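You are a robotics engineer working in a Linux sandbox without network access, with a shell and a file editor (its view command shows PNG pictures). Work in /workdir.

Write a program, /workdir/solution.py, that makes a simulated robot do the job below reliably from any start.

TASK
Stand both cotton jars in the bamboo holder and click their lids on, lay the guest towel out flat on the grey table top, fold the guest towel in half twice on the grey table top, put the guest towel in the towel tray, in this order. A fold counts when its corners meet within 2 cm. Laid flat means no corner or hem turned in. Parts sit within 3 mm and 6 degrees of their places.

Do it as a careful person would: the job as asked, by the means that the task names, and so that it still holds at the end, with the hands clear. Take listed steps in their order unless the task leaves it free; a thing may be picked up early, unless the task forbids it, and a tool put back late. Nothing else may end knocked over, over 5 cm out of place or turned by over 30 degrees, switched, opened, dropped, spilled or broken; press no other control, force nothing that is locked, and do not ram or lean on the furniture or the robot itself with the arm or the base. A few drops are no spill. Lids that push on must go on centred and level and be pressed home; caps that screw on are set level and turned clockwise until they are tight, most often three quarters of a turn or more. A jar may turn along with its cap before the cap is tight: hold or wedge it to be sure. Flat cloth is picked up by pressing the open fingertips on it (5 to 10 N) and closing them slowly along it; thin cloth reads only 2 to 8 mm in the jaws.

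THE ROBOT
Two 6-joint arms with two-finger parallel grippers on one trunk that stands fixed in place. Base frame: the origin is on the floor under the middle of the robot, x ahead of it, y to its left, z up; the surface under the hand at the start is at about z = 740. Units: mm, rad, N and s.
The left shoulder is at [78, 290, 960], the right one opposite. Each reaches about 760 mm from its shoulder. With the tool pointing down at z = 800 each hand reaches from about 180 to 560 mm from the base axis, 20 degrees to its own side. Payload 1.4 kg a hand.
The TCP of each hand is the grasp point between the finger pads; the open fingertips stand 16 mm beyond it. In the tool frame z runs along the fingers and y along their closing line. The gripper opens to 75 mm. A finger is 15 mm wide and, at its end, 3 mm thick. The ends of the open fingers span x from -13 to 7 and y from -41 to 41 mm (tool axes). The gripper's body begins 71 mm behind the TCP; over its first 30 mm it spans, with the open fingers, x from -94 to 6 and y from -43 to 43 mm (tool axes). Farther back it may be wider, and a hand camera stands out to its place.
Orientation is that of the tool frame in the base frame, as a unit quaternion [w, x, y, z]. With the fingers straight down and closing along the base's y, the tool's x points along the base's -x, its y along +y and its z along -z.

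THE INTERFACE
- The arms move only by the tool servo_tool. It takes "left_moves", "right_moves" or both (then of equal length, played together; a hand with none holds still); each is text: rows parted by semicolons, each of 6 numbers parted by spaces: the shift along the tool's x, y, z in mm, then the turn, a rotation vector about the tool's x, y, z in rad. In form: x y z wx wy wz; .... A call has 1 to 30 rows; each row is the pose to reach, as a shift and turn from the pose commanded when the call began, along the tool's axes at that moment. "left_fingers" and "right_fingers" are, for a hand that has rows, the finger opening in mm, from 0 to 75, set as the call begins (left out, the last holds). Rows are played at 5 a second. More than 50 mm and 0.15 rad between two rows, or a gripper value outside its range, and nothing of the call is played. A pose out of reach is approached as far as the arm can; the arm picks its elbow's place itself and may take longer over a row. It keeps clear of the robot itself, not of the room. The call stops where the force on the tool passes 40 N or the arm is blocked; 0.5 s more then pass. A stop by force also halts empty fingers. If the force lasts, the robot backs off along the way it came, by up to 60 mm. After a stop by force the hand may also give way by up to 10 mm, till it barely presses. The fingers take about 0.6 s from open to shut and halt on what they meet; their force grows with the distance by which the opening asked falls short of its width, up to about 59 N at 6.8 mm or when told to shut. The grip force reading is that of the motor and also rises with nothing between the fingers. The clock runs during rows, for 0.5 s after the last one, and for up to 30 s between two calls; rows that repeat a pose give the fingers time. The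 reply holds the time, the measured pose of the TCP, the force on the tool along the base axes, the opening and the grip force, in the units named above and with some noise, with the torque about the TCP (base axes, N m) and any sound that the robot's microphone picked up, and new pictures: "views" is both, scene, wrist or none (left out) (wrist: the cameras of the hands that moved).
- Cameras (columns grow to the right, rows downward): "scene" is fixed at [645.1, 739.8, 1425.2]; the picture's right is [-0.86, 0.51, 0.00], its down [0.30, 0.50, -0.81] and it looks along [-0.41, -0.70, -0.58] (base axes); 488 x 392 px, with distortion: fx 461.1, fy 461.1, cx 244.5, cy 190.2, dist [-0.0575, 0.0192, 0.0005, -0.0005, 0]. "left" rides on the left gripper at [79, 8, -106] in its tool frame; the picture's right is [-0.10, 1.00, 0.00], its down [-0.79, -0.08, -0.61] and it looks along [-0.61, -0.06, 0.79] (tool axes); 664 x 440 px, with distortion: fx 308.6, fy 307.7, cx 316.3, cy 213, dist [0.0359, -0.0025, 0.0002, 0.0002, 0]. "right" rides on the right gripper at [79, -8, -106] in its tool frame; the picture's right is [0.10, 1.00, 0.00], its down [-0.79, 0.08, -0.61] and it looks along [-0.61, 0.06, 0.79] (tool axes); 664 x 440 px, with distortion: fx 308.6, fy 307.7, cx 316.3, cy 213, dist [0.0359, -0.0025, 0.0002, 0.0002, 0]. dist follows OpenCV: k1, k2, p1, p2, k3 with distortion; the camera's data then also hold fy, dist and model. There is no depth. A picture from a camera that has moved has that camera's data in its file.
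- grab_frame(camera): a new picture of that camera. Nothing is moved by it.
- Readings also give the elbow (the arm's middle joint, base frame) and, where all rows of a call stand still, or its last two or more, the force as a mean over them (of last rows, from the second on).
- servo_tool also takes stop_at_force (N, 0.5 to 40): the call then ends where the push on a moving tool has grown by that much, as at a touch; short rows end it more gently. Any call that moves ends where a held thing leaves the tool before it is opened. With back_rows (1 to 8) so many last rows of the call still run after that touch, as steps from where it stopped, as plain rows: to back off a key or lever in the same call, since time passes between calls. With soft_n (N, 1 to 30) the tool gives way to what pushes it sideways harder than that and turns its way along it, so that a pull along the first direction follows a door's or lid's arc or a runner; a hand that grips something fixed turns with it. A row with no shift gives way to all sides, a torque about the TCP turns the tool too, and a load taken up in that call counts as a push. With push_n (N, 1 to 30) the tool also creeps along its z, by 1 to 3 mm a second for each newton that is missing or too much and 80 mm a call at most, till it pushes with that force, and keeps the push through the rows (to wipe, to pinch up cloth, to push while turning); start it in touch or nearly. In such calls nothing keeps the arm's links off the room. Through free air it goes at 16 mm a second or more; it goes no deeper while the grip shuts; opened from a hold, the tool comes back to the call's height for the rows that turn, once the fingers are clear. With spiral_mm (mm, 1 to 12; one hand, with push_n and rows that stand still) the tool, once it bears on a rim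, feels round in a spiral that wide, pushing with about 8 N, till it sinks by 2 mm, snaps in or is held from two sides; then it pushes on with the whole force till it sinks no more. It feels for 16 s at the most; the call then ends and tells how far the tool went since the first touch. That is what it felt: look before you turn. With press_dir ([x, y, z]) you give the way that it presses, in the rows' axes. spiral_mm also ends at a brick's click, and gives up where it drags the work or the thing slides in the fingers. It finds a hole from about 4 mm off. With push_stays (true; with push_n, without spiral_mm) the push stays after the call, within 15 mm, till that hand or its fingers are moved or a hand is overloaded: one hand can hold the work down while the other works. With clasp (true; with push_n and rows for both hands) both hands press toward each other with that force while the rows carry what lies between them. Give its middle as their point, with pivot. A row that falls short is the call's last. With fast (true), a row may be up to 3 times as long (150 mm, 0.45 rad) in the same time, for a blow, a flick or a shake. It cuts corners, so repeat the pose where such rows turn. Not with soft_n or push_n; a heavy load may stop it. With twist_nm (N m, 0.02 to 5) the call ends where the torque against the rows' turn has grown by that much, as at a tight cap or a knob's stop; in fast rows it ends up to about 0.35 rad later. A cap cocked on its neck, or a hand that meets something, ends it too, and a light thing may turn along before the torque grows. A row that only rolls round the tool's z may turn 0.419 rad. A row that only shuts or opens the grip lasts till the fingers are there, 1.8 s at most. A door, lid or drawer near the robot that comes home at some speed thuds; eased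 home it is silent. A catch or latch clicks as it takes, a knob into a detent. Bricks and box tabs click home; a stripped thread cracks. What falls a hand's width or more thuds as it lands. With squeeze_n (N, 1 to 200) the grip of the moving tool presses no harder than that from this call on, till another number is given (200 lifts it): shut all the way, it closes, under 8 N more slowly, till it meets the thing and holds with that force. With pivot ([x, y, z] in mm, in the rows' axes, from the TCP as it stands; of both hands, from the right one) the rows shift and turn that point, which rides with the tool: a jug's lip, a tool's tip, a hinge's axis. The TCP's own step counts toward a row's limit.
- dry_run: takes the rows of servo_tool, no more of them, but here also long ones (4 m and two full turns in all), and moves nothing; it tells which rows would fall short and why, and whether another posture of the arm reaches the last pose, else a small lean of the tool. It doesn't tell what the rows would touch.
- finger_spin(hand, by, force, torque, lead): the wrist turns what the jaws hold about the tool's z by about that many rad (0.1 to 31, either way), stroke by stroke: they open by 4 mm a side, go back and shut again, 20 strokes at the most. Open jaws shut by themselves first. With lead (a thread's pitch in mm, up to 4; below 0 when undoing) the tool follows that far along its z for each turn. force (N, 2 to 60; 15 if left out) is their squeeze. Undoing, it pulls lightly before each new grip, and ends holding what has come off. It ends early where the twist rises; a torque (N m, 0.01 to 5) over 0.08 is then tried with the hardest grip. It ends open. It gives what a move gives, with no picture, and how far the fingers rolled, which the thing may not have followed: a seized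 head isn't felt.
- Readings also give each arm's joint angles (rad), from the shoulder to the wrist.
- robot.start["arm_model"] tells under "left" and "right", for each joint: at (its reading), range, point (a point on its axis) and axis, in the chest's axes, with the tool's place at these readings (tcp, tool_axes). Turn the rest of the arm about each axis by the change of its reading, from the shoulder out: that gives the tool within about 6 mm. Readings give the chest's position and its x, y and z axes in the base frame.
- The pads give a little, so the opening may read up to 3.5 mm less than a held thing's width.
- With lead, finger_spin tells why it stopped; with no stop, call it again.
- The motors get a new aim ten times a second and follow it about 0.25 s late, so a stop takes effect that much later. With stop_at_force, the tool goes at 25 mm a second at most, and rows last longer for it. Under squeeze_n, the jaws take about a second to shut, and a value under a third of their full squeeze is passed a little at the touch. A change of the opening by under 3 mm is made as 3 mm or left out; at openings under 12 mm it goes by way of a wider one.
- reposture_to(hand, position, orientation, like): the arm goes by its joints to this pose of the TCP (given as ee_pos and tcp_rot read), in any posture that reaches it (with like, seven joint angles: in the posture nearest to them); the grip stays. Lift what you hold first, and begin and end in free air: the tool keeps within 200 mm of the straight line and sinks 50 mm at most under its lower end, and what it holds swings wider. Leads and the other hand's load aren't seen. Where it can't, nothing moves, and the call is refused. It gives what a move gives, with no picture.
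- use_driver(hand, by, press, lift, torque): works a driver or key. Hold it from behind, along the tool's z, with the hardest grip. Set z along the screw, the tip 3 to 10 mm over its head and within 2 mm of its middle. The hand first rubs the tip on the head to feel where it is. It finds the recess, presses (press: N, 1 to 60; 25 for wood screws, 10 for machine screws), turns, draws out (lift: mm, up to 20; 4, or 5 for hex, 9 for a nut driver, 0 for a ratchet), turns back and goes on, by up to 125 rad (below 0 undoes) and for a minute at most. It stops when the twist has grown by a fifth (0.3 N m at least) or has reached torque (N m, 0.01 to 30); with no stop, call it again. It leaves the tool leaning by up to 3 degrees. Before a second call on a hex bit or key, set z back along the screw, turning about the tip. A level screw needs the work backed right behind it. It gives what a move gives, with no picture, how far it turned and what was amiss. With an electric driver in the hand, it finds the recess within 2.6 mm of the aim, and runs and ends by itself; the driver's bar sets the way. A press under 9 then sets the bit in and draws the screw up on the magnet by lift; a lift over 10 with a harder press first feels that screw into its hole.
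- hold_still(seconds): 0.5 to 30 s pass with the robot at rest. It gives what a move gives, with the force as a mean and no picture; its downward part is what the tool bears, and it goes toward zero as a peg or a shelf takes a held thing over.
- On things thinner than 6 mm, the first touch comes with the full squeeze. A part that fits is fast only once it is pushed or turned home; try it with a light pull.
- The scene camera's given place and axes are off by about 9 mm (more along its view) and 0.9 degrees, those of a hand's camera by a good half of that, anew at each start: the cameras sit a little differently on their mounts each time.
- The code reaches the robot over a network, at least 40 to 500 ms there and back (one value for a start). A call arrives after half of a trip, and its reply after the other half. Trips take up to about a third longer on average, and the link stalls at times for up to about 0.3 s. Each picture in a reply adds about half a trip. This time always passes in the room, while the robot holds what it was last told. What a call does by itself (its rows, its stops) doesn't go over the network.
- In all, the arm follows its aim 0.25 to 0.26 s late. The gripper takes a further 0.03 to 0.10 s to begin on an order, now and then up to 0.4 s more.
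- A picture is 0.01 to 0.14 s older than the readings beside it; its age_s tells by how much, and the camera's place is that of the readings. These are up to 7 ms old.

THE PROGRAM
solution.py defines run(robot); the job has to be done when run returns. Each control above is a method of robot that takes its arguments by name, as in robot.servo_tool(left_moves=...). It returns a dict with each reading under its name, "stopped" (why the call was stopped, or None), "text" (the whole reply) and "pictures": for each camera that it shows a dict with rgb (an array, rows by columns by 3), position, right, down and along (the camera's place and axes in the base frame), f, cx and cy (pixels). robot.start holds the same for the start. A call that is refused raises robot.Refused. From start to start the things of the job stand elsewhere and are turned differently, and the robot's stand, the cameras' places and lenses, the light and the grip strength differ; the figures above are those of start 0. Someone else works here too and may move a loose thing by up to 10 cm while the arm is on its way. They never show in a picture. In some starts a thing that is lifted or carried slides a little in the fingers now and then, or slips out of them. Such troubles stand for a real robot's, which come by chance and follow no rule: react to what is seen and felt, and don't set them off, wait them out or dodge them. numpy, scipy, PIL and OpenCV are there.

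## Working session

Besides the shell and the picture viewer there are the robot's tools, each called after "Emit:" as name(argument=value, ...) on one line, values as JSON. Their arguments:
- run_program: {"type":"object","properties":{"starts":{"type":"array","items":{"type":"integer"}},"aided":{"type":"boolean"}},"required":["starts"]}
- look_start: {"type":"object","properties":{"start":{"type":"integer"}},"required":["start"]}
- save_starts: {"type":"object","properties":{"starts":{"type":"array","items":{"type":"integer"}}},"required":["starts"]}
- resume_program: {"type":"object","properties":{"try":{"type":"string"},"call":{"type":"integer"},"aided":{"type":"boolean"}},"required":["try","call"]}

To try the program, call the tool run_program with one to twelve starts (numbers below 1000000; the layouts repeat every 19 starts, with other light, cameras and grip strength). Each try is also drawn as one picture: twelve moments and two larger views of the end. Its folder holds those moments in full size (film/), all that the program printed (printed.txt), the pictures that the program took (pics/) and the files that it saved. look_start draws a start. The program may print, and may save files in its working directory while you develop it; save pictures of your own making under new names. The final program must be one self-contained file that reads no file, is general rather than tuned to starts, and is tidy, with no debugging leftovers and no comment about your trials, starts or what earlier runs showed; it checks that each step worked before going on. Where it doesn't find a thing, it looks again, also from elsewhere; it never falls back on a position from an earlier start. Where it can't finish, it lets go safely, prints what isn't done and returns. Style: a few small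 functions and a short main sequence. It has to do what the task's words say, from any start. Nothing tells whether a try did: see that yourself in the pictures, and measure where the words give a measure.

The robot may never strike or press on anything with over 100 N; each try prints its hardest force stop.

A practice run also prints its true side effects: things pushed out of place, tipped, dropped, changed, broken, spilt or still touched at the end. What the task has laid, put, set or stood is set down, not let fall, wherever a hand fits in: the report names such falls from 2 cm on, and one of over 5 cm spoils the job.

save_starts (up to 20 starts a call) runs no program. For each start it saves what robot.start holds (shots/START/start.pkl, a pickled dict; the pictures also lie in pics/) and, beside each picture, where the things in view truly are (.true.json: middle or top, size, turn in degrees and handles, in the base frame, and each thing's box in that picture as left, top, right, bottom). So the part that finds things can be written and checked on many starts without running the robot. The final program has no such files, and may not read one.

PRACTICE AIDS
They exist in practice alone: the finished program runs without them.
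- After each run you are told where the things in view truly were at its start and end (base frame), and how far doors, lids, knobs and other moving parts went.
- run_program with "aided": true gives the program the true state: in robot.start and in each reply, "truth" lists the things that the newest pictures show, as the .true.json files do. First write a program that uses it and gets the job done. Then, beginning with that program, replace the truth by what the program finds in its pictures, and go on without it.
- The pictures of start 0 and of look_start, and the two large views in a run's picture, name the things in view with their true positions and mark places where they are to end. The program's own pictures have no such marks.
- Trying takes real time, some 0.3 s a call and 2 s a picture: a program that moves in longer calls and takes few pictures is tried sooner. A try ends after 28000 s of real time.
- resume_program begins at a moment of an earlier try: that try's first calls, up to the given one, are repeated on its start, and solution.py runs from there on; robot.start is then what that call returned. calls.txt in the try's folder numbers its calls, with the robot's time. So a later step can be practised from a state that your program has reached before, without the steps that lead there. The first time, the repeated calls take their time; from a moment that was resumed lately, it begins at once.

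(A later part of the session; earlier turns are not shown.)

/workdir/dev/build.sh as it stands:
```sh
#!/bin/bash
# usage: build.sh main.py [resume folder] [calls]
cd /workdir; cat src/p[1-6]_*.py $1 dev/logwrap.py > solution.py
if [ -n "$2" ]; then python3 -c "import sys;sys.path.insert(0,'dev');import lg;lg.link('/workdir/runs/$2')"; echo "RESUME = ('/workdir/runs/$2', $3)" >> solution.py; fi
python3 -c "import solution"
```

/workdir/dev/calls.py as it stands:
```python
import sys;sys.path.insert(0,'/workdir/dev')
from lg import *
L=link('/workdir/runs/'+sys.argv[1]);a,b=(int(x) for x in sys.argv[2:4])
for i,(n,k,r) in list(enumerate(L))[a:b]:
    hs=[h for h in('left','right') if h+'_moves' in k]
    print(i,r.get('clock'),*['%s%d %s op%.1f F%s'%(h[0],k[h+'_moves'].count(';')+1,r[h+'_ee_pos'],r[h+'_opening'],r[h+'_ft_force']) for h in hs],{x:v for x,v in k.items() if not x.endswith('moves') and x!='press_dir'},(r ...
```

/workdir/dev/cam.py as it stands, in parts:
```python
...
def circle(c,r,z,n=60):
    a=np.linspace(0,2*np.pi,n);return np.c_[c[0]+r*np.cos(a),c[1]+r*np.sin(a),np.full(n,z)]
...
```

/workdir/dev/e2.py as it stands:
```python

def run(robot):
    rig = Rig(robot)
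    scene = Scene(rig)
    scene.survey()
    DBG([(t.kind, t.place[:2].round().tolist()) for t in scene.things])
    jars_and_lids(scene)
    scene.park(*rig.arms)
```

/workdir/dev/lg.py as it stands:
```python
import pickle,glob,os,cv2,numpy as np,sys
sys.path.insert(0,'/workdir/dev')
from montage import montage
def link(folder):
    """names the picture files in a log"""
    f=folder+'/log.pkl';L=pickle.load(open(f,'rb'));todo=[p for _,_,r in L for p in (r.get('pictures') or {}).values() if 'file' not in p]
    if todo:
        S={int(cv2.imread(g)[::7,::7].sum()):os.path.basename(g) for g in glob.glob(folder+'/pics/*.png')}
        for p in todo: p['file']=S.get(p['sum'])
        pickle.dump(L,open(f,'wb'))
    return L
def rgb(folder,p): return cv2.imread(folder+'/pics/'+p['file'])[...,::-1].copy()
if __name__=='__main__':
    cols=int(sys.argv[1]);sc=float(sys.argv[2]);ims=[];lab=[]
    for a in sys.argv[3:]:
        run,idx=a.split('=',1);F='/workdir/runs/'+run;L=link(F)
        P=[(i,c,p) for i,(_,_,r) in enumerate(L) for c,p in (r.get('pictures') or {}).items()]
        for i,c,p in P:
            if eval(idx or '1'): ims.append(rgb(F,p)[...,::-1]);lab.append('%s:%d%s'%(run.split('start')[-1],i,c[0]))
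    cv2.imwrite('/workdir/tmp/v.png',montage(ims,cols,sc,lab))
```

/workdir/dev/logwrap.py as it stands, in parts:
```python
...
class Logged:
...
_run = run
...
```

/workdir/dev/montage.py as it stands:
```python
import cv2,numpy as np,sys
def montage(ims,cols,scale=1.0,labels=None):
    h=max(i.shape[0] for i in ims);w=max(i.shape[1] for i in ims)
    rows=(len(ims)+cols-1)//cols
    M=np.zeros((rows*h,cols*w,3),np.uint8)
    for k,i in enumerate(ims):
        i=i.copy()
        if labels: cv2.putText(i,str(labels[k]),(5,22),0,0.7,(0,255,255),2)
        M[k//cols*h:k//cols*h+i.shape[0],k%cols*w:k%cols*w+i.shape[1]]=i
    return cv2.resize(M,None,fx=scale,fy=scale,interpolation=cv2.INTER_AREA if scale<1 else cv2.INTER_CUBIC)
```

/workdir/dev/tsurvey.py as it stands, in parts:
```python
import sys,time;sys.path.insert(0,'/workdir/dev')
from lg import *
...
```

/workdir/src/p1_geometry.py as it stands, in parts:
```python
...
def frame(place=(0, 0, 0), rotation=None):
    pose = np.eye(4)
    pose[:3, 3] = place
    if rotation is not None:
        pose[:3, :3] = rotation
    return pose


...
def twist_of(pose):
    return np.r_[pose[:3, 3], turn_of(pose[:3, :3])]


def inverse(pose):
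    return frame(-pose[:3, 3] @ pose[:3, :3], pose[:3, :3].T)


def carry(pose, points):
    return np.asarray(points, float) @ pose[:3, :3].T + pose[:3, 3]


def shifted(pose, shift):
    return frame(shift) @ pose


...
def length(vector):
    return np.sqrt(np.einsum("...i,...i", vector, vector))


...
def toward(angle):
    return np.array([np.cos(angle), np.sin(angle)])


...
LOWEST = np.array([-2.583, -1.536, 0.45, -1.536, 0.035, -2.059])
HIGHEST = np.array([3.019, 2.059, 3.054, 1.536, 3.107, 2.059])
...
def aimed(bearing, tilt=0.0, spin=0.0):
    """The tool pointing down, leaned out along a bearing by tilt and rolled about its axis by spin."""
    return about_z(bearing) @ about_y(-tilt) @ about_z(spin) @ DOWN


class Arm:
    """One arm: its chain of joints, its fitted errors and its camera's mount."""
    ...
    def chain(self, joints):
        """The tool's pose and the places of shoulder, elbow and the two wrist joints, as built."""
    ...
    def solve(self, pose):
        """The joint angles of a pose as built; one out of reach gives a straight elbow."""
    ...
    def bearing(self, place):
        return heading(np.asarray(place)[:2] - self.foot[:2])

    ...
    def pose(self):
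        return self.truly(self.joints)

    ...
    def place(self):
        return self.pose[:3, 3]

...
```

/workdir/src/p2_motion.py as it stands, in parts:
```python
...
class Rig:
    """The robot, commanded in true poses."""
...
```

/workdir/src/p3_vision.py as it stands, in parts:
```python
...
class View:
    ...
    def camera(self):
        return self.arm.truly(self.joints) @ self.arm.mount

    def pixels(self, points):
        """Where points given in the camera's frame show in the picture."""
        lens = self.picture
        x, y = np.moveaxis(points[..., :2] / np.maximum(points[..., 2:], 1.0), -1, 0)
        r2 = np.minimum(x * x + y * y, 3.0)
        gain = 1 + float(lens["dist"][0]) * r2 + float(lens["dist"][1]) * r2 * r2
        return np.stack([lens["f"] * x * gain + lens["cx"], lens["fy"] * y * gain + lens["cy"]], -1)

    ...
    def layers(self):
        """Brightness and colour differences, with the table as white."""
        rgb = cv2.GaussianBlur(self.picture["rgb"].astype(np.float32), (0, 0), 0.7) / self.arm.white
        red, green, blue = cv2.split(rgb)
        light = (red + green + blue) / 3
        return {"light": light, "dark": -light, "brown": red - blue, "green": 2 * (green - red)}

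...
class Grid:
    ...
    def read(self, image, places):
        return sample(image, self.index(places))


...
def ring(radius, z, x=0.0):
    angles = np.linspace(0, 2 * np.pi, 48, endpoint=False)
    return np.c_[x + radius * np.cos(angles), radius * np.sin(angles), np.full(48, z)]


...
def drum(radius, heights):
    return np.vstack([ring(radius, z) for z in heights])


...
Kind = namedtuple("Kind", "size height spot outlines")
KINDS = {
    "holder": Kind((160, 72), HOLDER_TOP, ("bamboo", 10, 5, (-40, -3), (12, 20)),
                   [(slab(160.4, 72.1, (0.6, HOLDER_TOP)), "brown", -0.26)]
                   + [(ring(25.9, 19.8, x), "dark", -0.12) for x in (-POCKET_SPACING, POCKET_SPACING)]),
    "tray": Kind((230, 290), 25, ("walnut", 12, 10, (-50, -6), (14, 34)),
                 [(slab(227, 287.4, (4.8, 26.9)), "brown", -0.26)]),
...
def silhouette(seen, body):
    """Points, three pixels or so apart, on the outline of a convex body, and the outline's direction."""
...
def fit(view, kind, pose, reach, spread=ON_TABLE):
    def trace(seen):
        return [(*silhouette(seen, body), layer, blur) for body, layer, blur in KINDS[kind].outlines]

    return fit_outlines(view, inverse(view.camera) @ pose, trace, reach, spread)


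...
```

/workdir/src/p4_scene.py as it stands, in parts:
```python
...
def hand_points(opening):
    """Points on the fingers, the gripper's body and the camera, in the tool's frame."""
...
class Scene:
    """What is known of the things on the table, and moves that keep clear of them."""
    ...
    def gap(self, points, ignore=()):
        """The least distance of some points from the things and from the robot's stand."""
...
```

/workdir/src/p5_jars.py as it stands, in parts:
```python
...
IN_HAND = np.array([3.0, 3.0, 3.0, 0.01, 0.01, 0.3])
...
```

```bash
cd /workdir; python3 dev/calls.py 012_start11 37 43 | cut -c1-250; python3 dev/calls.py 012_start0 21 25| cut -c1-250; python3 - <<'E'
import sys;sys.path.insert(0,'dev')
from lg import *
L=link('/workdir/runs/012_start0')
for i in (22,23): print([l for l in L[i][2]['text'].split('\n') if 'reach' in l or 'clear' in l], {k:v for k,v in L[i][2].items() if 'reach' in k})
L=link('/workdir/runs/012_start11')
for i in (38,39,40,41): print([(t['name'],t['centre'],t.get('tilt')) for t in L[i][2].get('truth',[]) if 'centre' in t and 'towel' not in t['name']], L[i][2]['stopped'])
E
python3 dev/lg.py 3 0.6 "012_start11=i in(25,30,31,38,39,47)"; for s in 2 4 13; do echo == $s; cut -c1-330 runs/012_start$s/dbg.txt | sed 's/{"[a-z]* joints allow[^]]*]//' | grep -v "^\[[0-9]*\] \(take\|press\)"; done
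```

```text
37 149.1 l6 [337.5, 183.4, 783.6] op16.6 F[-0.3, 0.6, -0.3] {'squeeze_n': 40, 'left_fingers': 0}  
38 152.5 l13 [609.2, 376.1, 916.5] op16.6 F[-6.4, -1.0, -1.4] {'views': 'wrist'}  
39 155.1 l5 [597.5, 369.4, 909.2] op16.6 F[6.9, 2.1, -0.1] {'views': 'wrist'}  
40 158.1 l6 [637.7, 375.2, 873.0] op16.6 F[0.8, 0.7, 1.5] {}  
41 160.1 l6 [644.9, 375.3, 861.6] op16.6 F[5.8, 1.5, 4.7] {}  
42 161.7 l4 [649.7, 375.7, 860.5] op16.6 F[6.0, 1.5, 9.3] {'push_n': 8}  
21 101.8 l20 [215.1, 385.3, 881.6] op74.5 F[6.3, 3.1, 3.9] {'views': 'wrist', 'left_fingers': 75}  
22 103.3 l5 [215.1, 385.3, 881.6] op74.5 F[6.7, 2.0, 4.4] {'views': 'wrist', 'left_fingers': 75}  
23 104.9 l14 [215.1, 385.4, 881.6] op74.5 F[6.1, 2.5, 4.2] {'left_fingers': 75}  
24 106.4 l4 [215.1, 385.4, 881.6] op74.5 F[6.2, 2.6, 3.7] {'left_fingers': 75}  
["left hand out of reach, approached as far as the arm can: row 1 (row 1: the arm would meet the robot's body; short by 15.0 mm and 0.0 rad)"] {'left hand out of reach, approached as far as the arm can': "row 1 (row 1: the arm would meet the robot's body; short by 15.0 mm and 0.0 rad)"}
["left hand out of reach, approached as far as the arm can: row 1 (row 1: the arm would meet the robot's body; short by 9.0 mm and 0.0 rad)"] {'left hand out of reach, approached as far as the arm can': "row 1 (row 1: the arm would meet the robot's body; short by 9.0 mm and 0.0 rad)"}
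[('bamboo holder', [610.0, 336.0, 750.0], 0), ('cotton bud jar', [585.0, 300.0, 783.0], 0), ('cotton pad jar', [634.0, 371.0, 783.0], 0), ('bamboo lid', [612.0, 371.0, 887.0], 1), ('bamboo lid', [313.0, 319.0, 754.0], 0), ('pack of toilet rolls', [788.0, 520.0, 840.0], 0)] None
[('bamboo holder', [610.0, 336.0, 750.0], 0), ('cotton bud jar', [585.0, 300.0, 783.0], 0), ('cotton pad jar', [634.0, 371.0, 783.0], 0), ('bamboo lid', [600.0, 366.0, 879.0], 0), ('bamboo lid', [313.0, 319.0, 754.0], 0), ('pack of toilet rolls', [788.0, 520.0, 840.0], 0)] None
[('bamboo holder', [610.0, 336.0, 750.0], 0), ('cotton bud jar', [585.0, 300.0, 783.0], 0), ('cotton pad jar', [634.0, 371.0, 783.0], 0), ('bamboo lid', [640.0, 371.0, 843.0], 0), ('bamboo lid', [313.0, 319.0, 754.0], 0), ('pack of toilet rolls', [788.0, 520.0, 840.0], 0)] None
[('bamboo holder', [610.0, 336.0, 750.0], 0), ('cotton bud jar', [585.0, 300.0, 783.0], 0), ('cotton pad jar', [638.0, 372.0, 786.0], 8), ('bamboo lid', [649.0, 371.0, 832.0], 3), ('bamboo lid', [313.0, 319.0, 754.0], 0), ('pack of toilet rolls', [788.0, 520.0, 840.0], 0)] None
== 2
[9] [('table', [548.0, -101.0]), ('holder', [507.0, 174.0]), ('tray', [397.0, -475.0]), ('lid', [465.0, 433.0]), ('lid', [323.0, 112.0]), ('green jar', [284.0, 378.0]), ('white jar', [348.0, 205.0])]
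[9] PLAN white jar left [ 10.  -18.2 -12.8]
[13] at grip None [ 0.5 -0.9 -0. ]
[15] held white jar [-0.8 -1.2  1.1] [-0.5  0.2 -1.3] 0.56 0.58
[15] support holder 0.2 [506.9 174.6 740. ]
[17] down None [ 0.7 -0.9 -0.6] [-0.1  0.2  0.8] }
[20] set white jar (array([ 0.1, -0.4,  0.6]), array([ 0.2, -0.2]), '1.00 0.88')
[20] PLAN green jar left [  0.   19.2 -19. ]
[23] at grip None [-0.4  0.2  0.6]
[25] held green jar [ 0.3 -0.1 -0.2] [ 0.2  0.2 -5.6] 0.54 0.95
[25] support holder 0.5 [507.  174.9 740. ]
[27] down None [ 0.7  0.1 -1.3] [0.2 0.1 3.1] }
[30] set green jar (array([ 0.2, -2.1,  0.1]), array([0.4, 2.3]), '1.00 0.63')
[30] PLAN lid left [ 20.   18.2 -12.8]
[33] at grip None [-0.1 -1.   1. ]
[35] held lid [ 0.3 -0.  -0.4] [-0.4  0.5 -0.6] 0.77 0.91
[35] support white jar 1.1 [548.2 190.1 748. ]
[37] down None [-0.5 -1.2  0.7] [1.4 0.1 5.7] }
[39] push 15 [ 0.3 -1.2 -1.8] [-5.8  1.2 15.2] }
[40] push 22 [ 0.  -1.4 -3.9] [-1.8  0.5 22.2] , 'heard': 'snap'}
[41] push 30 [-0.2 -1.3 -7.9] [-6.5  1.2 27.6] }
[43] set lid (array([ 1.3, -1.5,  0.9]), array([ 0.1, -0.1]), '1.00 1.00')
[43] PLAN lid left [ 10.  -35.6 -19. ]
[46] at grip None [ 1.9 -0.6  2.4]
[48] held lid [1.1 0.  0.6] [-0.2 -0.1 -1. ] 0.74 0.92
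[48] support green jar 1.3 [469.8 159.4 748. ]
[50] down None [-1.1  0.4  0.6] [ 4.2 -2.  10.6] }
[52] push 15 [-1.2  0.6 -0.4] [ 2.2 -1.4 14.7] }
[53] push 22 [-1.4  0.6 -2.4] [ 1.9 -1.1 22.2] , 'heard': 'snap'}
[54] push 30 [-3.7  2.  -5.8] [-0.4 -0.1 29.3] }
[56] set lid (array([-0.1, -1. ,  0.2]), array([-0.1,  0.1]), '1.00 0.98')
== 4
[9] [('table', [544.0, -198.0]), ('holder', [541.0, 236.0]), ('tray', [395.0, -574.0]), ('lid', [295.0, 166.0]), ('lid', [282.0, 76.0]), ('green jar', [422.0, -6.0]), ('white jar', [441.0, 81.0])]
[9] PLAN white jar left [ 20.  -29.9  -3.5]
[13] at grip None [ 0.9  0.5 -0.6]
[15] held white jar [ 3.3  1.  -4.1] [-0.1 -0.8 -2.6] 0.55 0.51
[15] support holder 2.1 [540.6 234.4 740. ]
[17] down None [-0.7  0.3  1.4] [-8.8  1.   5.2] }
[20] set white jar (array([ 1.1, -1.2,  1. ]), array([0.3, 0. ]), '1.00 0.83')
[20] PLAN green jar left [ 10.  -40.2 -12. ]
[23] at grip None [ 0.2 -0.7  0.7]
[25] held green jar [ 0.7 -0.2 -0.1] [-0.1  0.4  3.9] 0.56 0.70
[25] support holder 1.7 [542.5 234.9 740. ]
[27] down None [-0.5  0.1 -0. ] [-1.5  0.7  0.4] }
[30] set green jar (array([ 2. , -1.5,  0.1]), array([-2.4,  1.9]), '1.00 0.67')
[30] PLAN lid left [ 20.  -60.2  -3.7]
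[33] lost
[34] PLAN lid left [ 20.  -59.7  -3.7]
[37] at grip None [ 0.2  0.6 -0.6]
[39] held lid [ 0.1  0.1 -1.3] [ 0.3 -0.1  1.8] 0.77 0.91
[39] support white jar 1.8 [570.8 266.2 748. ]
[41] down None [-0.2  0.3  1.3] [ 6.9 -0.4  7.3] }
[43] push 15 [ 0.8  0.6 -0.9] [ 1.  -0.1 14.9] }
[44] push 22 [ 1.1  1.  -3.5] [-1.9 -0.4 21.4] , 'heard': 'snap'}
[45] push 30 [ 1.   1.  -7.3] [-6.   1.  27.4] }
[47] set lid (array([1.6, 0.3, 1.3]), array([0.4, 0.2]), '1.00 1.00')
[47] PLAN lid left [ 10.  -73.5 -12.1]
[50] at grip None [ 1.4 -1.   1.7]
[52] held lid [0.3 0.1 0.4] [ 0.3  0.4 -1.5] 0.75 0.99
[52] support green jar 0.8 [516.6 201.4 748. ]
[54] down None [-1.2  0.5  0.5] [ 4.2  0.8 11. ] }
[56] push 15 [-1.7  0.7 -1.4] [ 1.5  0.  14.8] , 'heard': 'snap'}
[57] push 22 [-1.7  0.7 -2.9] [-3.7  0.2 21.9] }
[58] push 30 [-3.8  1.1 -6.2] [-0.3  0.1 29.1] }
[60] set lid (array([0.5, 1.1, 0.7]), array([-0.8, -0.4]), '1.00 0.91')
== 13
[9] [('table', [540.0, -102.0]), ('holder', [541.0, 234.0]), ('tray', [387.0, -477.0]), ('lid', [292.0, 51.0]), ('lid', [238.0, 147.0]), ('green jar', [398.0, 155.0]), ('white jar', [448.0, 381.0])]
[9] PLAN green jar left [ 10.  -23.2  -2.8]
[13] at grip None [ 0.3 -1.3  0.2]
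[15] held green jar [ 0.5  0.2 -1.4] [-0.   0.4 -5.8] 0.52 0.80
[15] support holder 1.5 [540.6 232.7 740. ]
[17] down None [ 0.7 -0.6  2.3] [0.5 0.  1.2] }
[20] set green jar (array([3.8, 0.9, 0.1]), array([-2.1, -1.3]), '1.00 0.75')
[20] PLAN white jar left [ 10.   11.8 -12.9]
[23] at grip None [ 1.7 -0.5  0.2]
[25] held unseen
[25] support holder 0.4 [541.2 234.3 740. ]
[27] down None [-0.2  0.3 -1. ] [1.6 0.8 3.9] }
[30] set white jar (array([-1.4, -1.4,  0.8]), array([0.2, 0.7]), '1.00 0.82')
[30] PLAN lid left [ 20.  -62.   -3.2]
[33] at grip None [2.1 0.3 0.8]
[35] held lid [ 2.4  0.1 -0.2] [ 0.5  0.7 -2.7] 0.76 0.91
[35] support green jar 6.2 [553.7 274.3 748. ]
[37] down None [-1.2  0.6  0.7] [1.8 0.1 7.7] }
[39] push 15 [-0.8  0.5 -1.3] [ 0.3  0.3 16.6] }
[40] push 22 [-1.1  0.9 -3.7] [-4.   0.3 22.4] , 'heard': 'snap'}
[41] push 30 [-1.1  1.  -7.4] [-5.   0.6 27.9] }
[43] set lid (array([-0.9,  1.5,  0.9]), array([-0.1,  0.2]), '1.00 1.00')
[43] PLAN lid left [ 10.  -85.6 -13. ]
[46] at grip None [ 2.8 -0.8  3.7]
[49] lost
[50] PLAN lid left [ 10.  -86.7 -13. ]
[53] at grip None [-0.2 -0.6  1.2]
[55] held lid [ 0.4  0.  -0.4] [ 0.2  0.5 -0.8] 0.74 1.00
[55] support white jar 1.5 [531.6 190.9 748. ]
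[57] down None [-0.8 -0.5  0.9] [ 7.1 -2.   6.6] }
[59] push 15 [-0.6 -0.2 -1.3] [ 1.  -0.6 16.1] }
[60] push 22 [-0.9  0.2 -3.3] [ 1.4  0.  21.9] , 'heard': 'snap'}
[61] push 30 [-2.2  0.5 -6.7] [-3.6  1.3 27.4] }
[63] set lid (array([1. , 0.5, 1.1]), array([ 0.6, -0.1]), '1.00 0.93')
```

View /workdir/tmp/v.png

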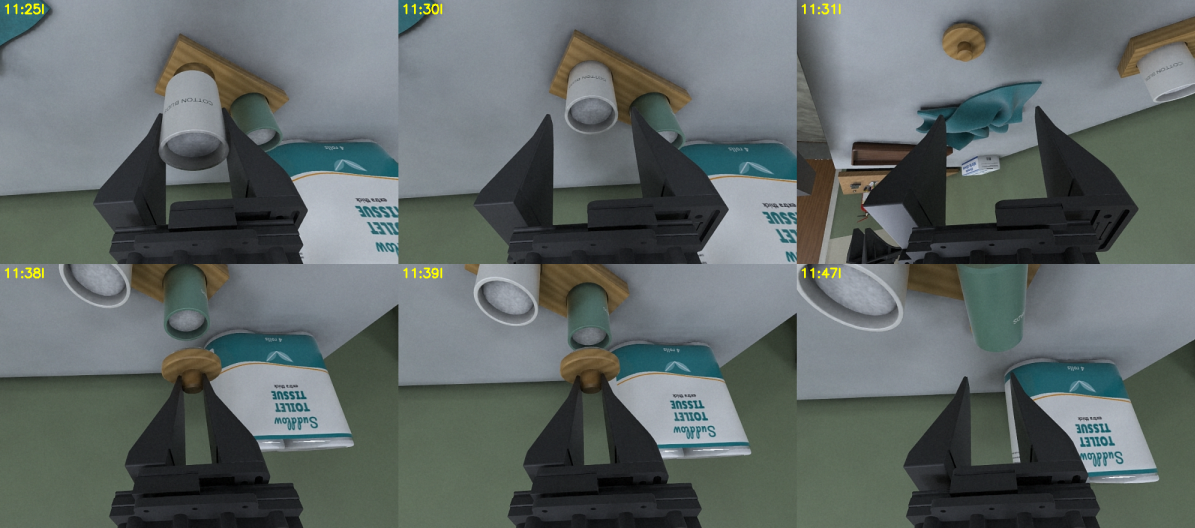

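```bash
cd /workdir; cat dev/tsurvey.py | head -60; cat > dev/replay.py <<'E'
"""Offline replay of a logged run with the present source; hooks by monkeypatching."""
import sys,os;sys.path.insert(0,'/workdir/dev');sys.path.insert(0,'/workdir')
import lg
def load(main='dev/e2.py'):
    import glob,types
    src=''.join(open(f).read() for f in sorted(glob.glob('/workdir/src/p[1-6]_*.py')))+open('/workdir/'+main).read()+open('/workdir/dev/logwrap.py').read()
    open('/workdir/tmp/cur.py','w').write(src)
    sys.path.insert(0,'/workdir/tmp');import cur
    return cur
def replay(S,run,upto=10**6):
    F='/workdir/runs/'+run;lg.link(F)
    S.LOG=S.Logged(None,F,upto)
    try:S._run(S.LOG)
    except KeyboardInterrupt:pass
E
cat > tmp/t8.py <<'E'
import sys;sys.path.insert(0,'/workdir/dev')
from replay import *
import pickle
S=load();np=S.np
S.DBG=lambda *a:None
out=[]
old=S.see_held
def hook(view):
    import copy
    v=copy.copy(view);v.arm=copy.deepcopy(view.arm);out.append((run,len(S.LOG.log)-1,v,S.LOG.last['truth'],GAUGE[0]))
    return old(view)
S.see_held=hook
GAUGE=[0]
oldt=S.take
def take(scene,thing,plan):
    oldt(scene,thing,plan)
    T=[t for t in S.LOG.log[-2][2]['truth'] if 'centre' in t]
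    t=min(T,key=lambda t:np.hypot(*(np.array(t['centre'][:2])-thing.place[:2])))
    GAUGE[0]=thing.place[:2]-t['centre'][:2]
S.take=take
for run in sys.argv[2:]:
    try:replay(S,run)
    except Exception as e:print(run,repr(e))
pickle.dump(out,open('/workdir/tmp/held%s.pkl'%sys.argv[1],'wb'))
E
(python3 tmp/t8.py a 012_start11 012_start4 012_start1 & python3 tmp/t8.py b 012_start2 012_start13 012_start0; wait) 2>&1 | tail
```

```text
import sys,time;sys.path.insert(0,'/workdir/dev')
from lg import *
for p in ('p1_geometry','p2_motion','p3_vision','p4_scene'): exec(compile(open(f'/workdir/src/{p}.py').read(),p,'exec'))
np.set_printoptions(precision=2,suppress=True,linewidth=200)
NAME={'bamboo holder':'holder','cotton bud jar':'white jar','cotton pad jar':'green jar','bamboo lid':'lid','towel tray':'tray','grey table top':'table'}
def load(F,upto=999):
    L=link(F)[:upto]
    class R: start=L[0][2]
    rig=Rig(R);views=[];truth={}
    for i,(_,_,r) in enumerate(L):
        if 'left_ee_pos' in r: rig.note(r)
        for t in r.get('truth') or []:
            c=t.get('centre',t.get('top'))
            if t['name'] in NAME: truth.setdefault((NAME[t['name']],round(c[0]/20),round(c[1]/20)),(NAME[t['name']],np.array(c[:2]),t.get('yaw')))
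        for a in rig.arms:
            p=(r.get('pictures') or {}).get(a.name)
            if p and i: views.append(View(a,dict(p,rgb=rgb(F,p)),rig.other(a).body()))
    return rig,views,list(truth.values())
def overlay(v,things):
    im=v.picture['rgb'][...,::-1].copy();im[~v.clear]//=2
    for t in things:
        seen=inverse(v.camera)@t.pose
        for body,_,_ in KINDS[t.kind].outlines:
            P=carry(seen,silhouette(seen,body)[0])
            for u in v.pixels(P[P[:,2]>30]):
                if abs(u).max()<2000: cv2.circle(im,(u*16).astype(int).tolist(),10,(0,0,255),-1,cv2.LINE_AA,4)
    return im
if __name__=='__main__':
  Z={};V,M=pickle.load(open('/workdir/tmp/grip.pkl','rb'))
  for run in sys.argv[1:]:
    s=int(run.split('start')[1]);rig,views,truth=load('/workdir/runs/'+run);t0=time.time();out=[]
    for k,a in enumerate(rig.arms):
        P=[v.picture for v in views if v.arm is a];
        if 0: m=M[2*s+k];ref=frame(CAMERA_MOUNT[a.name][:3,3]+m[:3],CAMERA_MOUNT[a.name][:3,:3]@turn(m[3:]*.01));out.append(twist_of(ref@inverse(a.mount))*[1,1,1,57,57,57])
    sc=Scene(rig);sc.calibrate(views);things=sc.things;S=sc.sightings;mis=adjust(rig.arms,S,1)
    A=[];B=[]
    for t in things:
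        c=[x for x in truth if x[0]==t.kind]
        A.append(t.place[:2]);B.append(min(c,key=lambda x:length(x[1]-t.place[:2]))[1] if c else t.place[:2])
    A=np.array(A);B=np.array(B);ok=length(A-B)<70;a0=A[ok].mean(0);b0=B[ok].mean(0);u,_,vt=np.linalg.svd((A[ok]-a0).T@(B[ok]-b0));E=(A-a0)@u@vt+b0-B
    print(run,'%.0fs'%(time.time()-t0),'mount',np.abs(out).max(0) if out else '','gauge',b0-a0,'mis',np.percentile(mis,[50,90,100]))
    print('   ',' '.join('%s[%d,%d]%.1f'%(t.kind,sum(x.thing is t and x.arm.side>0 for x in S),sum(x.thing is t and x.arm.side<0 for x in S),length(e)) for t,e in zip(things,E)))
    for x,m in zip(S,mis):
        d=twist_of(inverse(x.thing.pose)@x.arm.truly(x.joints)@x.arm.mount@x.fit.seen);Z.setdefault(x.thing.kind,[]).append([d[2],m,x.fit.matched,x.fit.shown])
    pickle.dump(([(a.errors,a.mount,a.white) for a in rig.arms],[(t.kind,t.pose) for t in things]),open(f'/workdir/tmp/cal{s}.pkl','wb'))
  for k,v in Z.items(): print(k,np.percentile(v,[10,50,90],axis=0).T.tolist().__repr__()[:0],*np.percentile(v,[10,50,90],axis=0).T)
  cv2.imwrite('/workdir/tmp/v.png',montage([overlay(v,things)[:330] for v in views],3,.8))
012_start0 Failed('gave up')
```

```bash
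cd /workdir; cat > tmp/t9.py <<'E'
import sys;sys.path.insert(0,'/workdir/dev')
from replay import *
import pickle
S=load();globals().update({k:getattr(S,k) for k in dir(S) if not k.startswith('__')})
from montage import montage
H=pickle.load(open('tmp/helda.pkl','rb'))+pickle.load(open('tmp/heldb.pkl','rb'))
ims=[]
for run,i,v,T,g in H:
    a=v.arm
    if a.held.kind=='lid':continue
    P=a.pose@a.held.pose;mid=carry(P,[0,0,35])
    t=min([t for t in T if 'jar' in t['name']],key=lambda t:length(np.array(t['centre'])-mid))
    f=fit(v,a.held.kind,P,10,IN_HAND)
    print(run,i,a.held.kind,'true-est',np.array(t['centre'])+np.r_[g,0]-mid,t['tilt'],'fit',f and (carry(v.camera@f.seen,[0,0,35])-mid,round(f.matched,2)))
    im=v.picture['rgb'][...,::-1].copy();im=cv2.resize(im[60:320,190:450],None,fx=1.5,fy=1.5)
    seen=inverse(v.camera)@P
    for body,_,_ in KINDS[a.held.kind].outlines:
        for u in v.pixels(carry(seen,silhouette(seen,body)[0])): cv2.circle(im,(((u-[190,60]+.5)*1.5-.5)*16).astype(int).tolist(),10,(0,0,255),-1,cv2.LINE_AA,4)
    if a.held.kind[0]=='w':ims.append(im)
cv2.imwrite('tmp/v.png',montage(ims,3,1))
E
python3 tmp/t9.py
```

```text
012_start11 15 green jar true-est [-1.  -2.1  0.9] 0 fit (array([-1.3, -0.3, -0.3]), np.float64(0.75))
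012_start11 25 white jar true-est [-5.7 -3.8 -0.1] 0 fit (array([-4.8,  0.5,  5.2]), np.float64(0.51))
012_start4 15 white jar true-est [-0.6  0.8  0.9] 0 fit (array([-4.9,  1.1,  2.7]), np.float64(0.51))
012_start4 25 green jar true-est [-0.3 -0.1 -0.5] 0 fit (array([-0.6,  0.2,  0.1]), np.float64(0.67))
012_start1 15 green jar true-est [-3.3  2.1  3.2] 1 fit (array([ 1.4, -0.1,  4. ]), np.float64(0.67))
012_start1 25 white jar true-est [-1.5 -2.4  0.4] 0 fit (array([-2.2, -0.6,  1.3]), np.float64(0.5))
012_start2 15 white jar true-est [-1.   0.5  1.3] 0 fit (array([ 0.8, -1. , -0.9]), np.float64(0.58))
012_start2 25 green jar true-est [-0.1 -1.2  0.8] 0 fit (array([-0.4, -0. ,  0.3]), np.float64(0.95))
012_start13 15 green jar true-est [-0.3  1.6  1.4] 0 fit (array([-0.6,  0.4,  1.4]), np.float64(0.78))
012_start13 25 white jar true-est [-1.3 -0.7  0.6] 0 fit (array([-5.5,  1.4,  5.1]), np.float64(0.49))
012_start0 15 green jar true-est [-0.2  0.2  2.4] 1 fit (array([-1.4,  0.3,  0.4]), np.float64(0.67))
```

View /workdir/tmp/v.png

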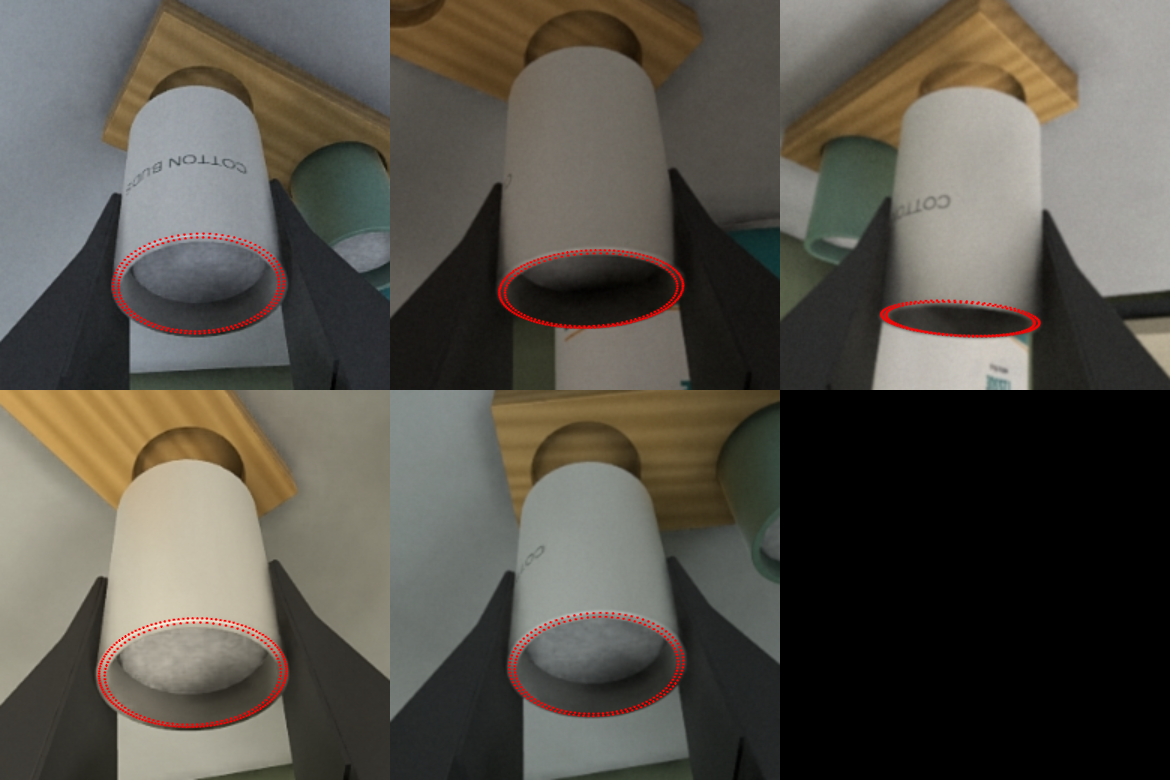

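```bash
cd /workdir; cat > tmp/t9.py <<'E'
import sys;sys.path.insert(0,'/workdir/dev')
from replay import *
import pickle
S=load();globals().update({k:getattr(S,k) for k in dir(S) if not k.startswith('__')})
H=pickle.load(open('tmp/helda.pkl','rb'))+pickle.load(open('tmp/heldb.pkl','rb'))
KINDS['held']=Kind((49,),70,None,[(drum(24.4,(1,70)),'pale',0),(ring(22.4,69.8),'dark',-.7)])
for run,i,v,T,g in H:
    a=v.arm
    if a.held.kind=='lid':continue
    v.layers['pale']=-v.layers['brown']
    P=a.pose@a.held.pose;mid=carry(P,[0,0,35])
    t=min([t for t in T if 'jar' in t['name']],key=lambda t:length(np.array(t['centre'])-mid))
    print(run,i,a.held.kind,'true-est',np.array(t['centre'])+np.r_[g,0]-mid)
    out=[]
    for s in (-12,-6,-3,0,6,12):
        Q=a.pose@frame([0,0,s])@a.held.pose
        f=fit(v,'held',Q,8,np.array([2,2,3,.015,.015,.3]))
        out.append('%s %.2f'%(carry(v.camera@f.seen,[0,0,0])-P[:3,3],f.matched) if f else 'None')
    print('    ',*out)
E
python3 tmp/t9.py
```

```text
012_start11 15 green jar true-est [-1.  -2.1  0.9]
     [-2.9 -0.7  2.1] 0.25 [-1.2  0.   0.4] 0.41 [-1.   0.1  0.4] 0.46 [-1.   0.1  0.4] 0.45 [-0.9  0.1  0.3] 0.46 [ 15.5   2.6 -17.3] 0.22
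012_start11 25 white jar true-est [-5.7 -3.8 -0.1]
     [-1.7  0.4  2.2] 0.59 [-1.1  0.3  3.6] 0.68 [-1.   0.3  3.5] 0.66 [-1.   0.3  3.4] 0.64 [-1.1  0.3  3.5] 0.67 [ 0.4  0.2 -6.7] 0.23
012_start4 15 white jar true-est [-0.6  0.8  0.9]
     [-6.9  1.7  7.8] 0.23 [-3.3  0.6  2.1] 0.42 [-2.2  0.3  1.9] 0.51 [-2.2  0.4  1.9] 0.51 [-2.2  0.3  1.8] 0.52 [-1.3  0.2  0.1] 0.39
012_start4 25 green jar true-est [-0.3 -0.1 -0.5]
     [-1.7  0.1  2.8] 0.57 [-1.8  0.2  2.6] 0.57 [-1.6  0.1  3.7] 0.70 [-1.6  0.1  3.6] 0.66 [-1.6  0.2  3.6] 0.66 [-1.6  0.1  3.6] 0.68
012_start1 15 green jar true-est [-3.3  2.1  3.2]
     [-8.5  0.4 11.6] 0.31 [0.4 0.1 5.3] 0.33 [0.4 0.  5.4] 0.32 None [4.1 0.4 3.3] 0.20 [ 19.4  -1.2 -11.2] 0.07
012_start1 25 white jar true-est [-1.5 -2.4  0.4]
     [-14.   -0.9  12.3] 0.23 [-2.2 -0.7  1.3] 0.58 [-2.2 -0.7  1.3] 0.59 [-2.2 -0.7  1.3] 0.58 [-2.  -0.7  1.3] 0.60 [-2.  -0.6  1.3] 0.59
012_start2 15 white jar true-est [-1.   0.5  1.3]
     [-1.2  0.3  2.2] 0.47 [-0.6  0.2  3.4] 0.50 [-0.6  0.2  3.4] 0.51 [-0.6  0.2  3.4] 0.50 [-0.6  0.2  3.3] 0.50 [-0.6  0.1  3.6] 0.54
012_start2 25 green jar true-est [-0.1 -1.2  0.8]
     [-1.   0.1  3.2] 0.53 [-1.2  0.1  5. ] 0.64 [-1.2  0.2  5.1] 0.64 [-1.3  0.1  5.1] 0.64 [-1.2  0.1  5.1] 0.65 [-1.2  0.2  5. ] 0.64
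012_start13 15 green jar true-est [-0.3  1.6  1.4]
     [-4.6  1.7  9.1] 0.27 [-1.7  0.5  4.1] 0.46 [-1.7  0.5  5.1] 0.54 [-1.6  0.5  5. ] 0.55 [-1.5  0.4  4.8] 0.53 [-1.5  0.4  4.8] 0.54
012_start13 25 white jar true-est [-1.3 -0.7  0.6]
     [-1.8  0.5  2. ] 0.51 [-1.8  0.5  3.5] 0.53 [-1.7  0.5  3.3] 0.54 [-1.7  0.5  3.4] 0.51 [-1.7  0.5  3.3] 0.53 [-0.2  0.  -0.2] 0.45
012_start0 15 green jar true-est [-0.2  0.2  2.4]
     [-2.3  0.4  2.9] 0.43 [-2.3  0.4  2.9] 0.43 [-2.2  0.4  3.8] 0.49 [-2.2  0.4  3.7] 0.50 [-0.7 -0.  -0.2] 0.39 [-2.2  0.4  3.7] 0.52
```

```bash
cd /workdir; cat > dev/e4.py <<'E'

def run(robot):
    rig = Rig(robot)
    scene = Scene(rig)
    arm = rig.arms[0]
    rng = np.random.default_rng(int(abs(arm.place[0]) * 10))
    out = []
    t0 = time.time()
    while len(out) < 500 and time.time() - t0 < 200:
        place = np.array([rng.uniform(170, 330), rng.uniform(-50, 520), rng.uniform(755, 900)])
        pose = frame(place, aimed(arm.bearing(place) + rng.uniform(-1.5, 1.5), rng.uniform(-0.4, 0.7)))
        j = arm.solve(pose)
        if min((j - LOWEST).min(), (HIGHEST - j).min()) < 0.05: continue
        g = scene.gap(carry(pose, hand_points(75)))
        if not -5 < g < 60: continue
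        mid = arm.chain(arm.solve(shifted(pose, np.r_[toward(arm.bearing(place)) * 50, 50])))[0]
        rows = [inverse(arm.reading) @ p for p in (mid, pose)]
        try:
            r = robot.dry_run(left_moves="; ".join(" ".join("%.4f" % v for v in twist_of(p)) for p in rows))
        except Exception as e:
            print(e); continue
        out.append((pose, g, r["text"]))
    pickle.dump(out, open("dry.pkl", "wb"))
    print(len(out), out[0][2][:400])
E
dev/build.sh dev/e4.py
```

```text
(no output)
```

Emit:
run_program(starts=[0], aided=true)

```text
start 0: the program ran to its end; ended at 98 s after 500 calls; force stops 0; side effects: none; picture: runs/013_start0/film.png
truly, at the start (base frame, mm): bamboo holder middle [527.0, 192.0, 750.0], turned -112.0 degrees; cotton bud jar middle [230.0, 400.0, 775.0], turned 92.0 degrees; cotton pad jar middle [349.0, 171.0, 775.0], turned 56.0 degrees; bamboo lid middle [243.0, 314.0, 754.0], turned -116.0 degrees; bamboo lid middle [349.0, 297.0, 754.0], turned -87.0 degrees; guest towel middle [405.0, -76.0, 758.0], its own corners [[349.0, -105.0, 743.0], [450.0, -182.0, 743.0], [497.0, 75.0, 743.0], [314.0, -78.0, 775.0]], 33% lying open; grey table top top [538.0, -100.0, 740.0], turned -90.0 degrees; tray top [388.0, -475.0, 746.0], turned -90.0 degrees; towel tray middle [388.0, -475.0, 752.0], turned -90.0 degrees
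truly, at the end (base frame, mm): bamboo holder middle [527.0, 192.0, 750.0], turned -112.0 degrees; cotton bud jar middle [230.0, 400.0, 775.0], turned 92.0 degrees; cotton pad jar middle [349.0, 171.0, 775.0], turned 56.0 degrees; bamboo lid middle [243.0, 314.0, 754.0], turned -116.0 degrees; bamboo lid middle [349.0, 297.0, 754.0], turned -87.0 degrees; guest towel middle [405.0, -76.0, 758.0], its own corners [[349.0, -105.0, 743.0], [450.0, -182.0, 743.0], [497.0, 75.0, 743.0], [314.0, -78.0, 775.0]], 33% lying open; grey table top top [538.0, -100.0, 740.0], turned -90.0 degrees; tray top [388.0, -475.0, 746.0], turned -90.0 degrees; towel tray middle [388.0, -475.0, 752.0], turned -90.0 degrees
500 left hand would fall short: row 1, 2 (row 1: the arm would meet the other arm; short by 9.0 mm and 0.07 rad; another posture of the arm reaches the last pose)
calls 501 clock None real 100
```

```bash
cd /workdir; cat > tmp/t10.py <<'E'
import sys,re;sys.path.insert(0,'/workdir/dev')
from tsurvey import *
D=pickle.load(open('runs/013_start0/dry.pkl','rb'))
import collections
print(collections.Counter(re.sub(r'[0-9.]+ (mm|rad)','',t)[:110] for _,_,t in D).most_common(8))
arm=Arm('left');rows=[]
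for P,g,t in D:
    if 'other arm' in t: continue
    bad="robot's body" in t
    pts=carry(P,hand_points(75));d=np.maximum((abs(pts-[50,0,0])[:,:2]-[125,425]).max(1),pts[:,2]-857)
    k=d.argmin()
    rows.append((g,bad,P[:3,3],hand_points(75)[k],pts[k],t))
for lo in range(-5,60,5):
    b=[r[1] for r in rows if lo<=r[0]<lo+5];print(lo,len(b),sum(b))
for r in sorted([r for r in rows if r[1]],key=lambda r:-r[0])[:25]: print('%.0f'%r[0],r[2].round(),r[3].round(),r[4].round(),r[5][28:130])
E
python3 tmp/t10.py
```

```text
[('every row is in reach', 380), ('left hand would fall short: row 1, 2 (row 1: the arm would meet the other arm; short by  and ; no clear postur', 62), ('left hand would fall short: row 1, 2 (row 1: the arm would meet the other arm; short by  and ; another posture', 29), ("left hand would fall short: row 2 (row 2: the arm would meet the robot's body; short by  and ; no clear postur", 15), ('left hand would fall short: row 1 (row 1: the arm would meet the other arm; short by  and ; another posture of', 8), ('left hand would fall short: row 2 (row 2: the arm would meet the other arm; short by  and ; another posture of', 5), ('left hand would fall short: row 1 (row 1: joint 4 at its end (1 is at the shoulder); short by  and ; another p', 1)]
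-5 19 8
0 30 3
5 20 2
10 34 2
15 41 0
20 34 0
25 32 0
30 32 0
35 30 0
40 36 0
45 29 0
50 32 0
55 27 0
11 [212. 218. 836.] [  6. -53. -30.] [193. 168. 866.] row 2 (row 2: the arm would meet the robot's body; short by 11.0 mm and 0.0 rad; no clear posture reac
10 [197. 422. 790.] [  6.  43. -71.] [153. 435. 859.] row 2 (row 2: the arm would meet the robot's body; short by 6.0 mm and 0.0 rad; no clear posture reach
8 [174. 429. 862.] [ 6. 43.  2.] [131. 433. 859.] row 2 (row 2: the arm would meet the robot's body; short by 4.0 mm and 0.0 rad; no clear posture reach
6 [227. 222. 868.] [  6.  53. -30.] [211. 275. 894.] row 2 (row 2: the arm would meet the robot's body; short by 15.0 mm and 0.0 rad; no clear posture reac
3 [207. 424. 820.] [ 93. -22. -96.] [ 95. 359. 860.] row 2 (row 2: the arm would meet the robot's body; short by 19.0 mm and 0.0 rad; no clear posture reac
2 [203. 220. 798.] [  6.  60. -49.] [177. 277. 843.] row 2 (row 2: the arm would meet the robot's body; short by 8.0 mm and 0.0 rad; no clear posture reach
1 [197. 267. 851.] [ 6. 43.  2.] [179. 306. 849.] row 2 (row 2: the arm would meet the robot's body; short by 9.0 mm and 0.0 rad; no clear posture reach
-0 [191. 212. 843.] [  6. -45. -12.] [178. 168. 853.] row 2 (row 2: the arm would meet the robot's body; short by 15.0 mm and 0.0 rad; no clear posture reac
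-1 [223. 435. 806.] [  6.  60. -49.] [159. 424. 849.] row 2 (row 2: the arm would meet the robot's body; short by 10.0 mm and 0.0 rad; no clear posture reac
-2 [192. 485. 763.] [  6.  62. -72.] [173. 419. 828.] row 2 (row 2: the arm would meet the robot's body; short by 6.0 mm and 0.0 rad; no clear posture reach
-2 [207. 386. 824.] [ 93. -22. -96.] [ 80. 354. 857.] row 2 (row 2: the arm would meet the robot's body; short by 25.0 mm and 0.0 rad; no clear posture reac
-4 [175. 315. 900.] [  6. -40.  16.] [135. 305. 883.] row 2 (row 2: the arm would meet the robot's body; short by 24.0 mm and 0.0 rad; no clear posture reac
-4 [196. 191. 870.] [  6. -40.  16.] [162. 212. 853.] row 2 (row 2: the arm would meet the robot's body; short by 4.0 mm and 0.0 rad; no clear posture reach
-4 [223. 406. 820.] [  6.  53. -30.] [171. 396. 851.] row 2 (row 2: the arm would meet the robot's body; short by 6.0 mm and 0.0 rad; no clear posture reach
-5 [199. 411. 866.] [ 5. 38. 16.] [160. 418. 852.] row 2 (row 2: the arm would meet the robot's body; short by 10.0 mm and 0.0 rad; no clear posture reac
```

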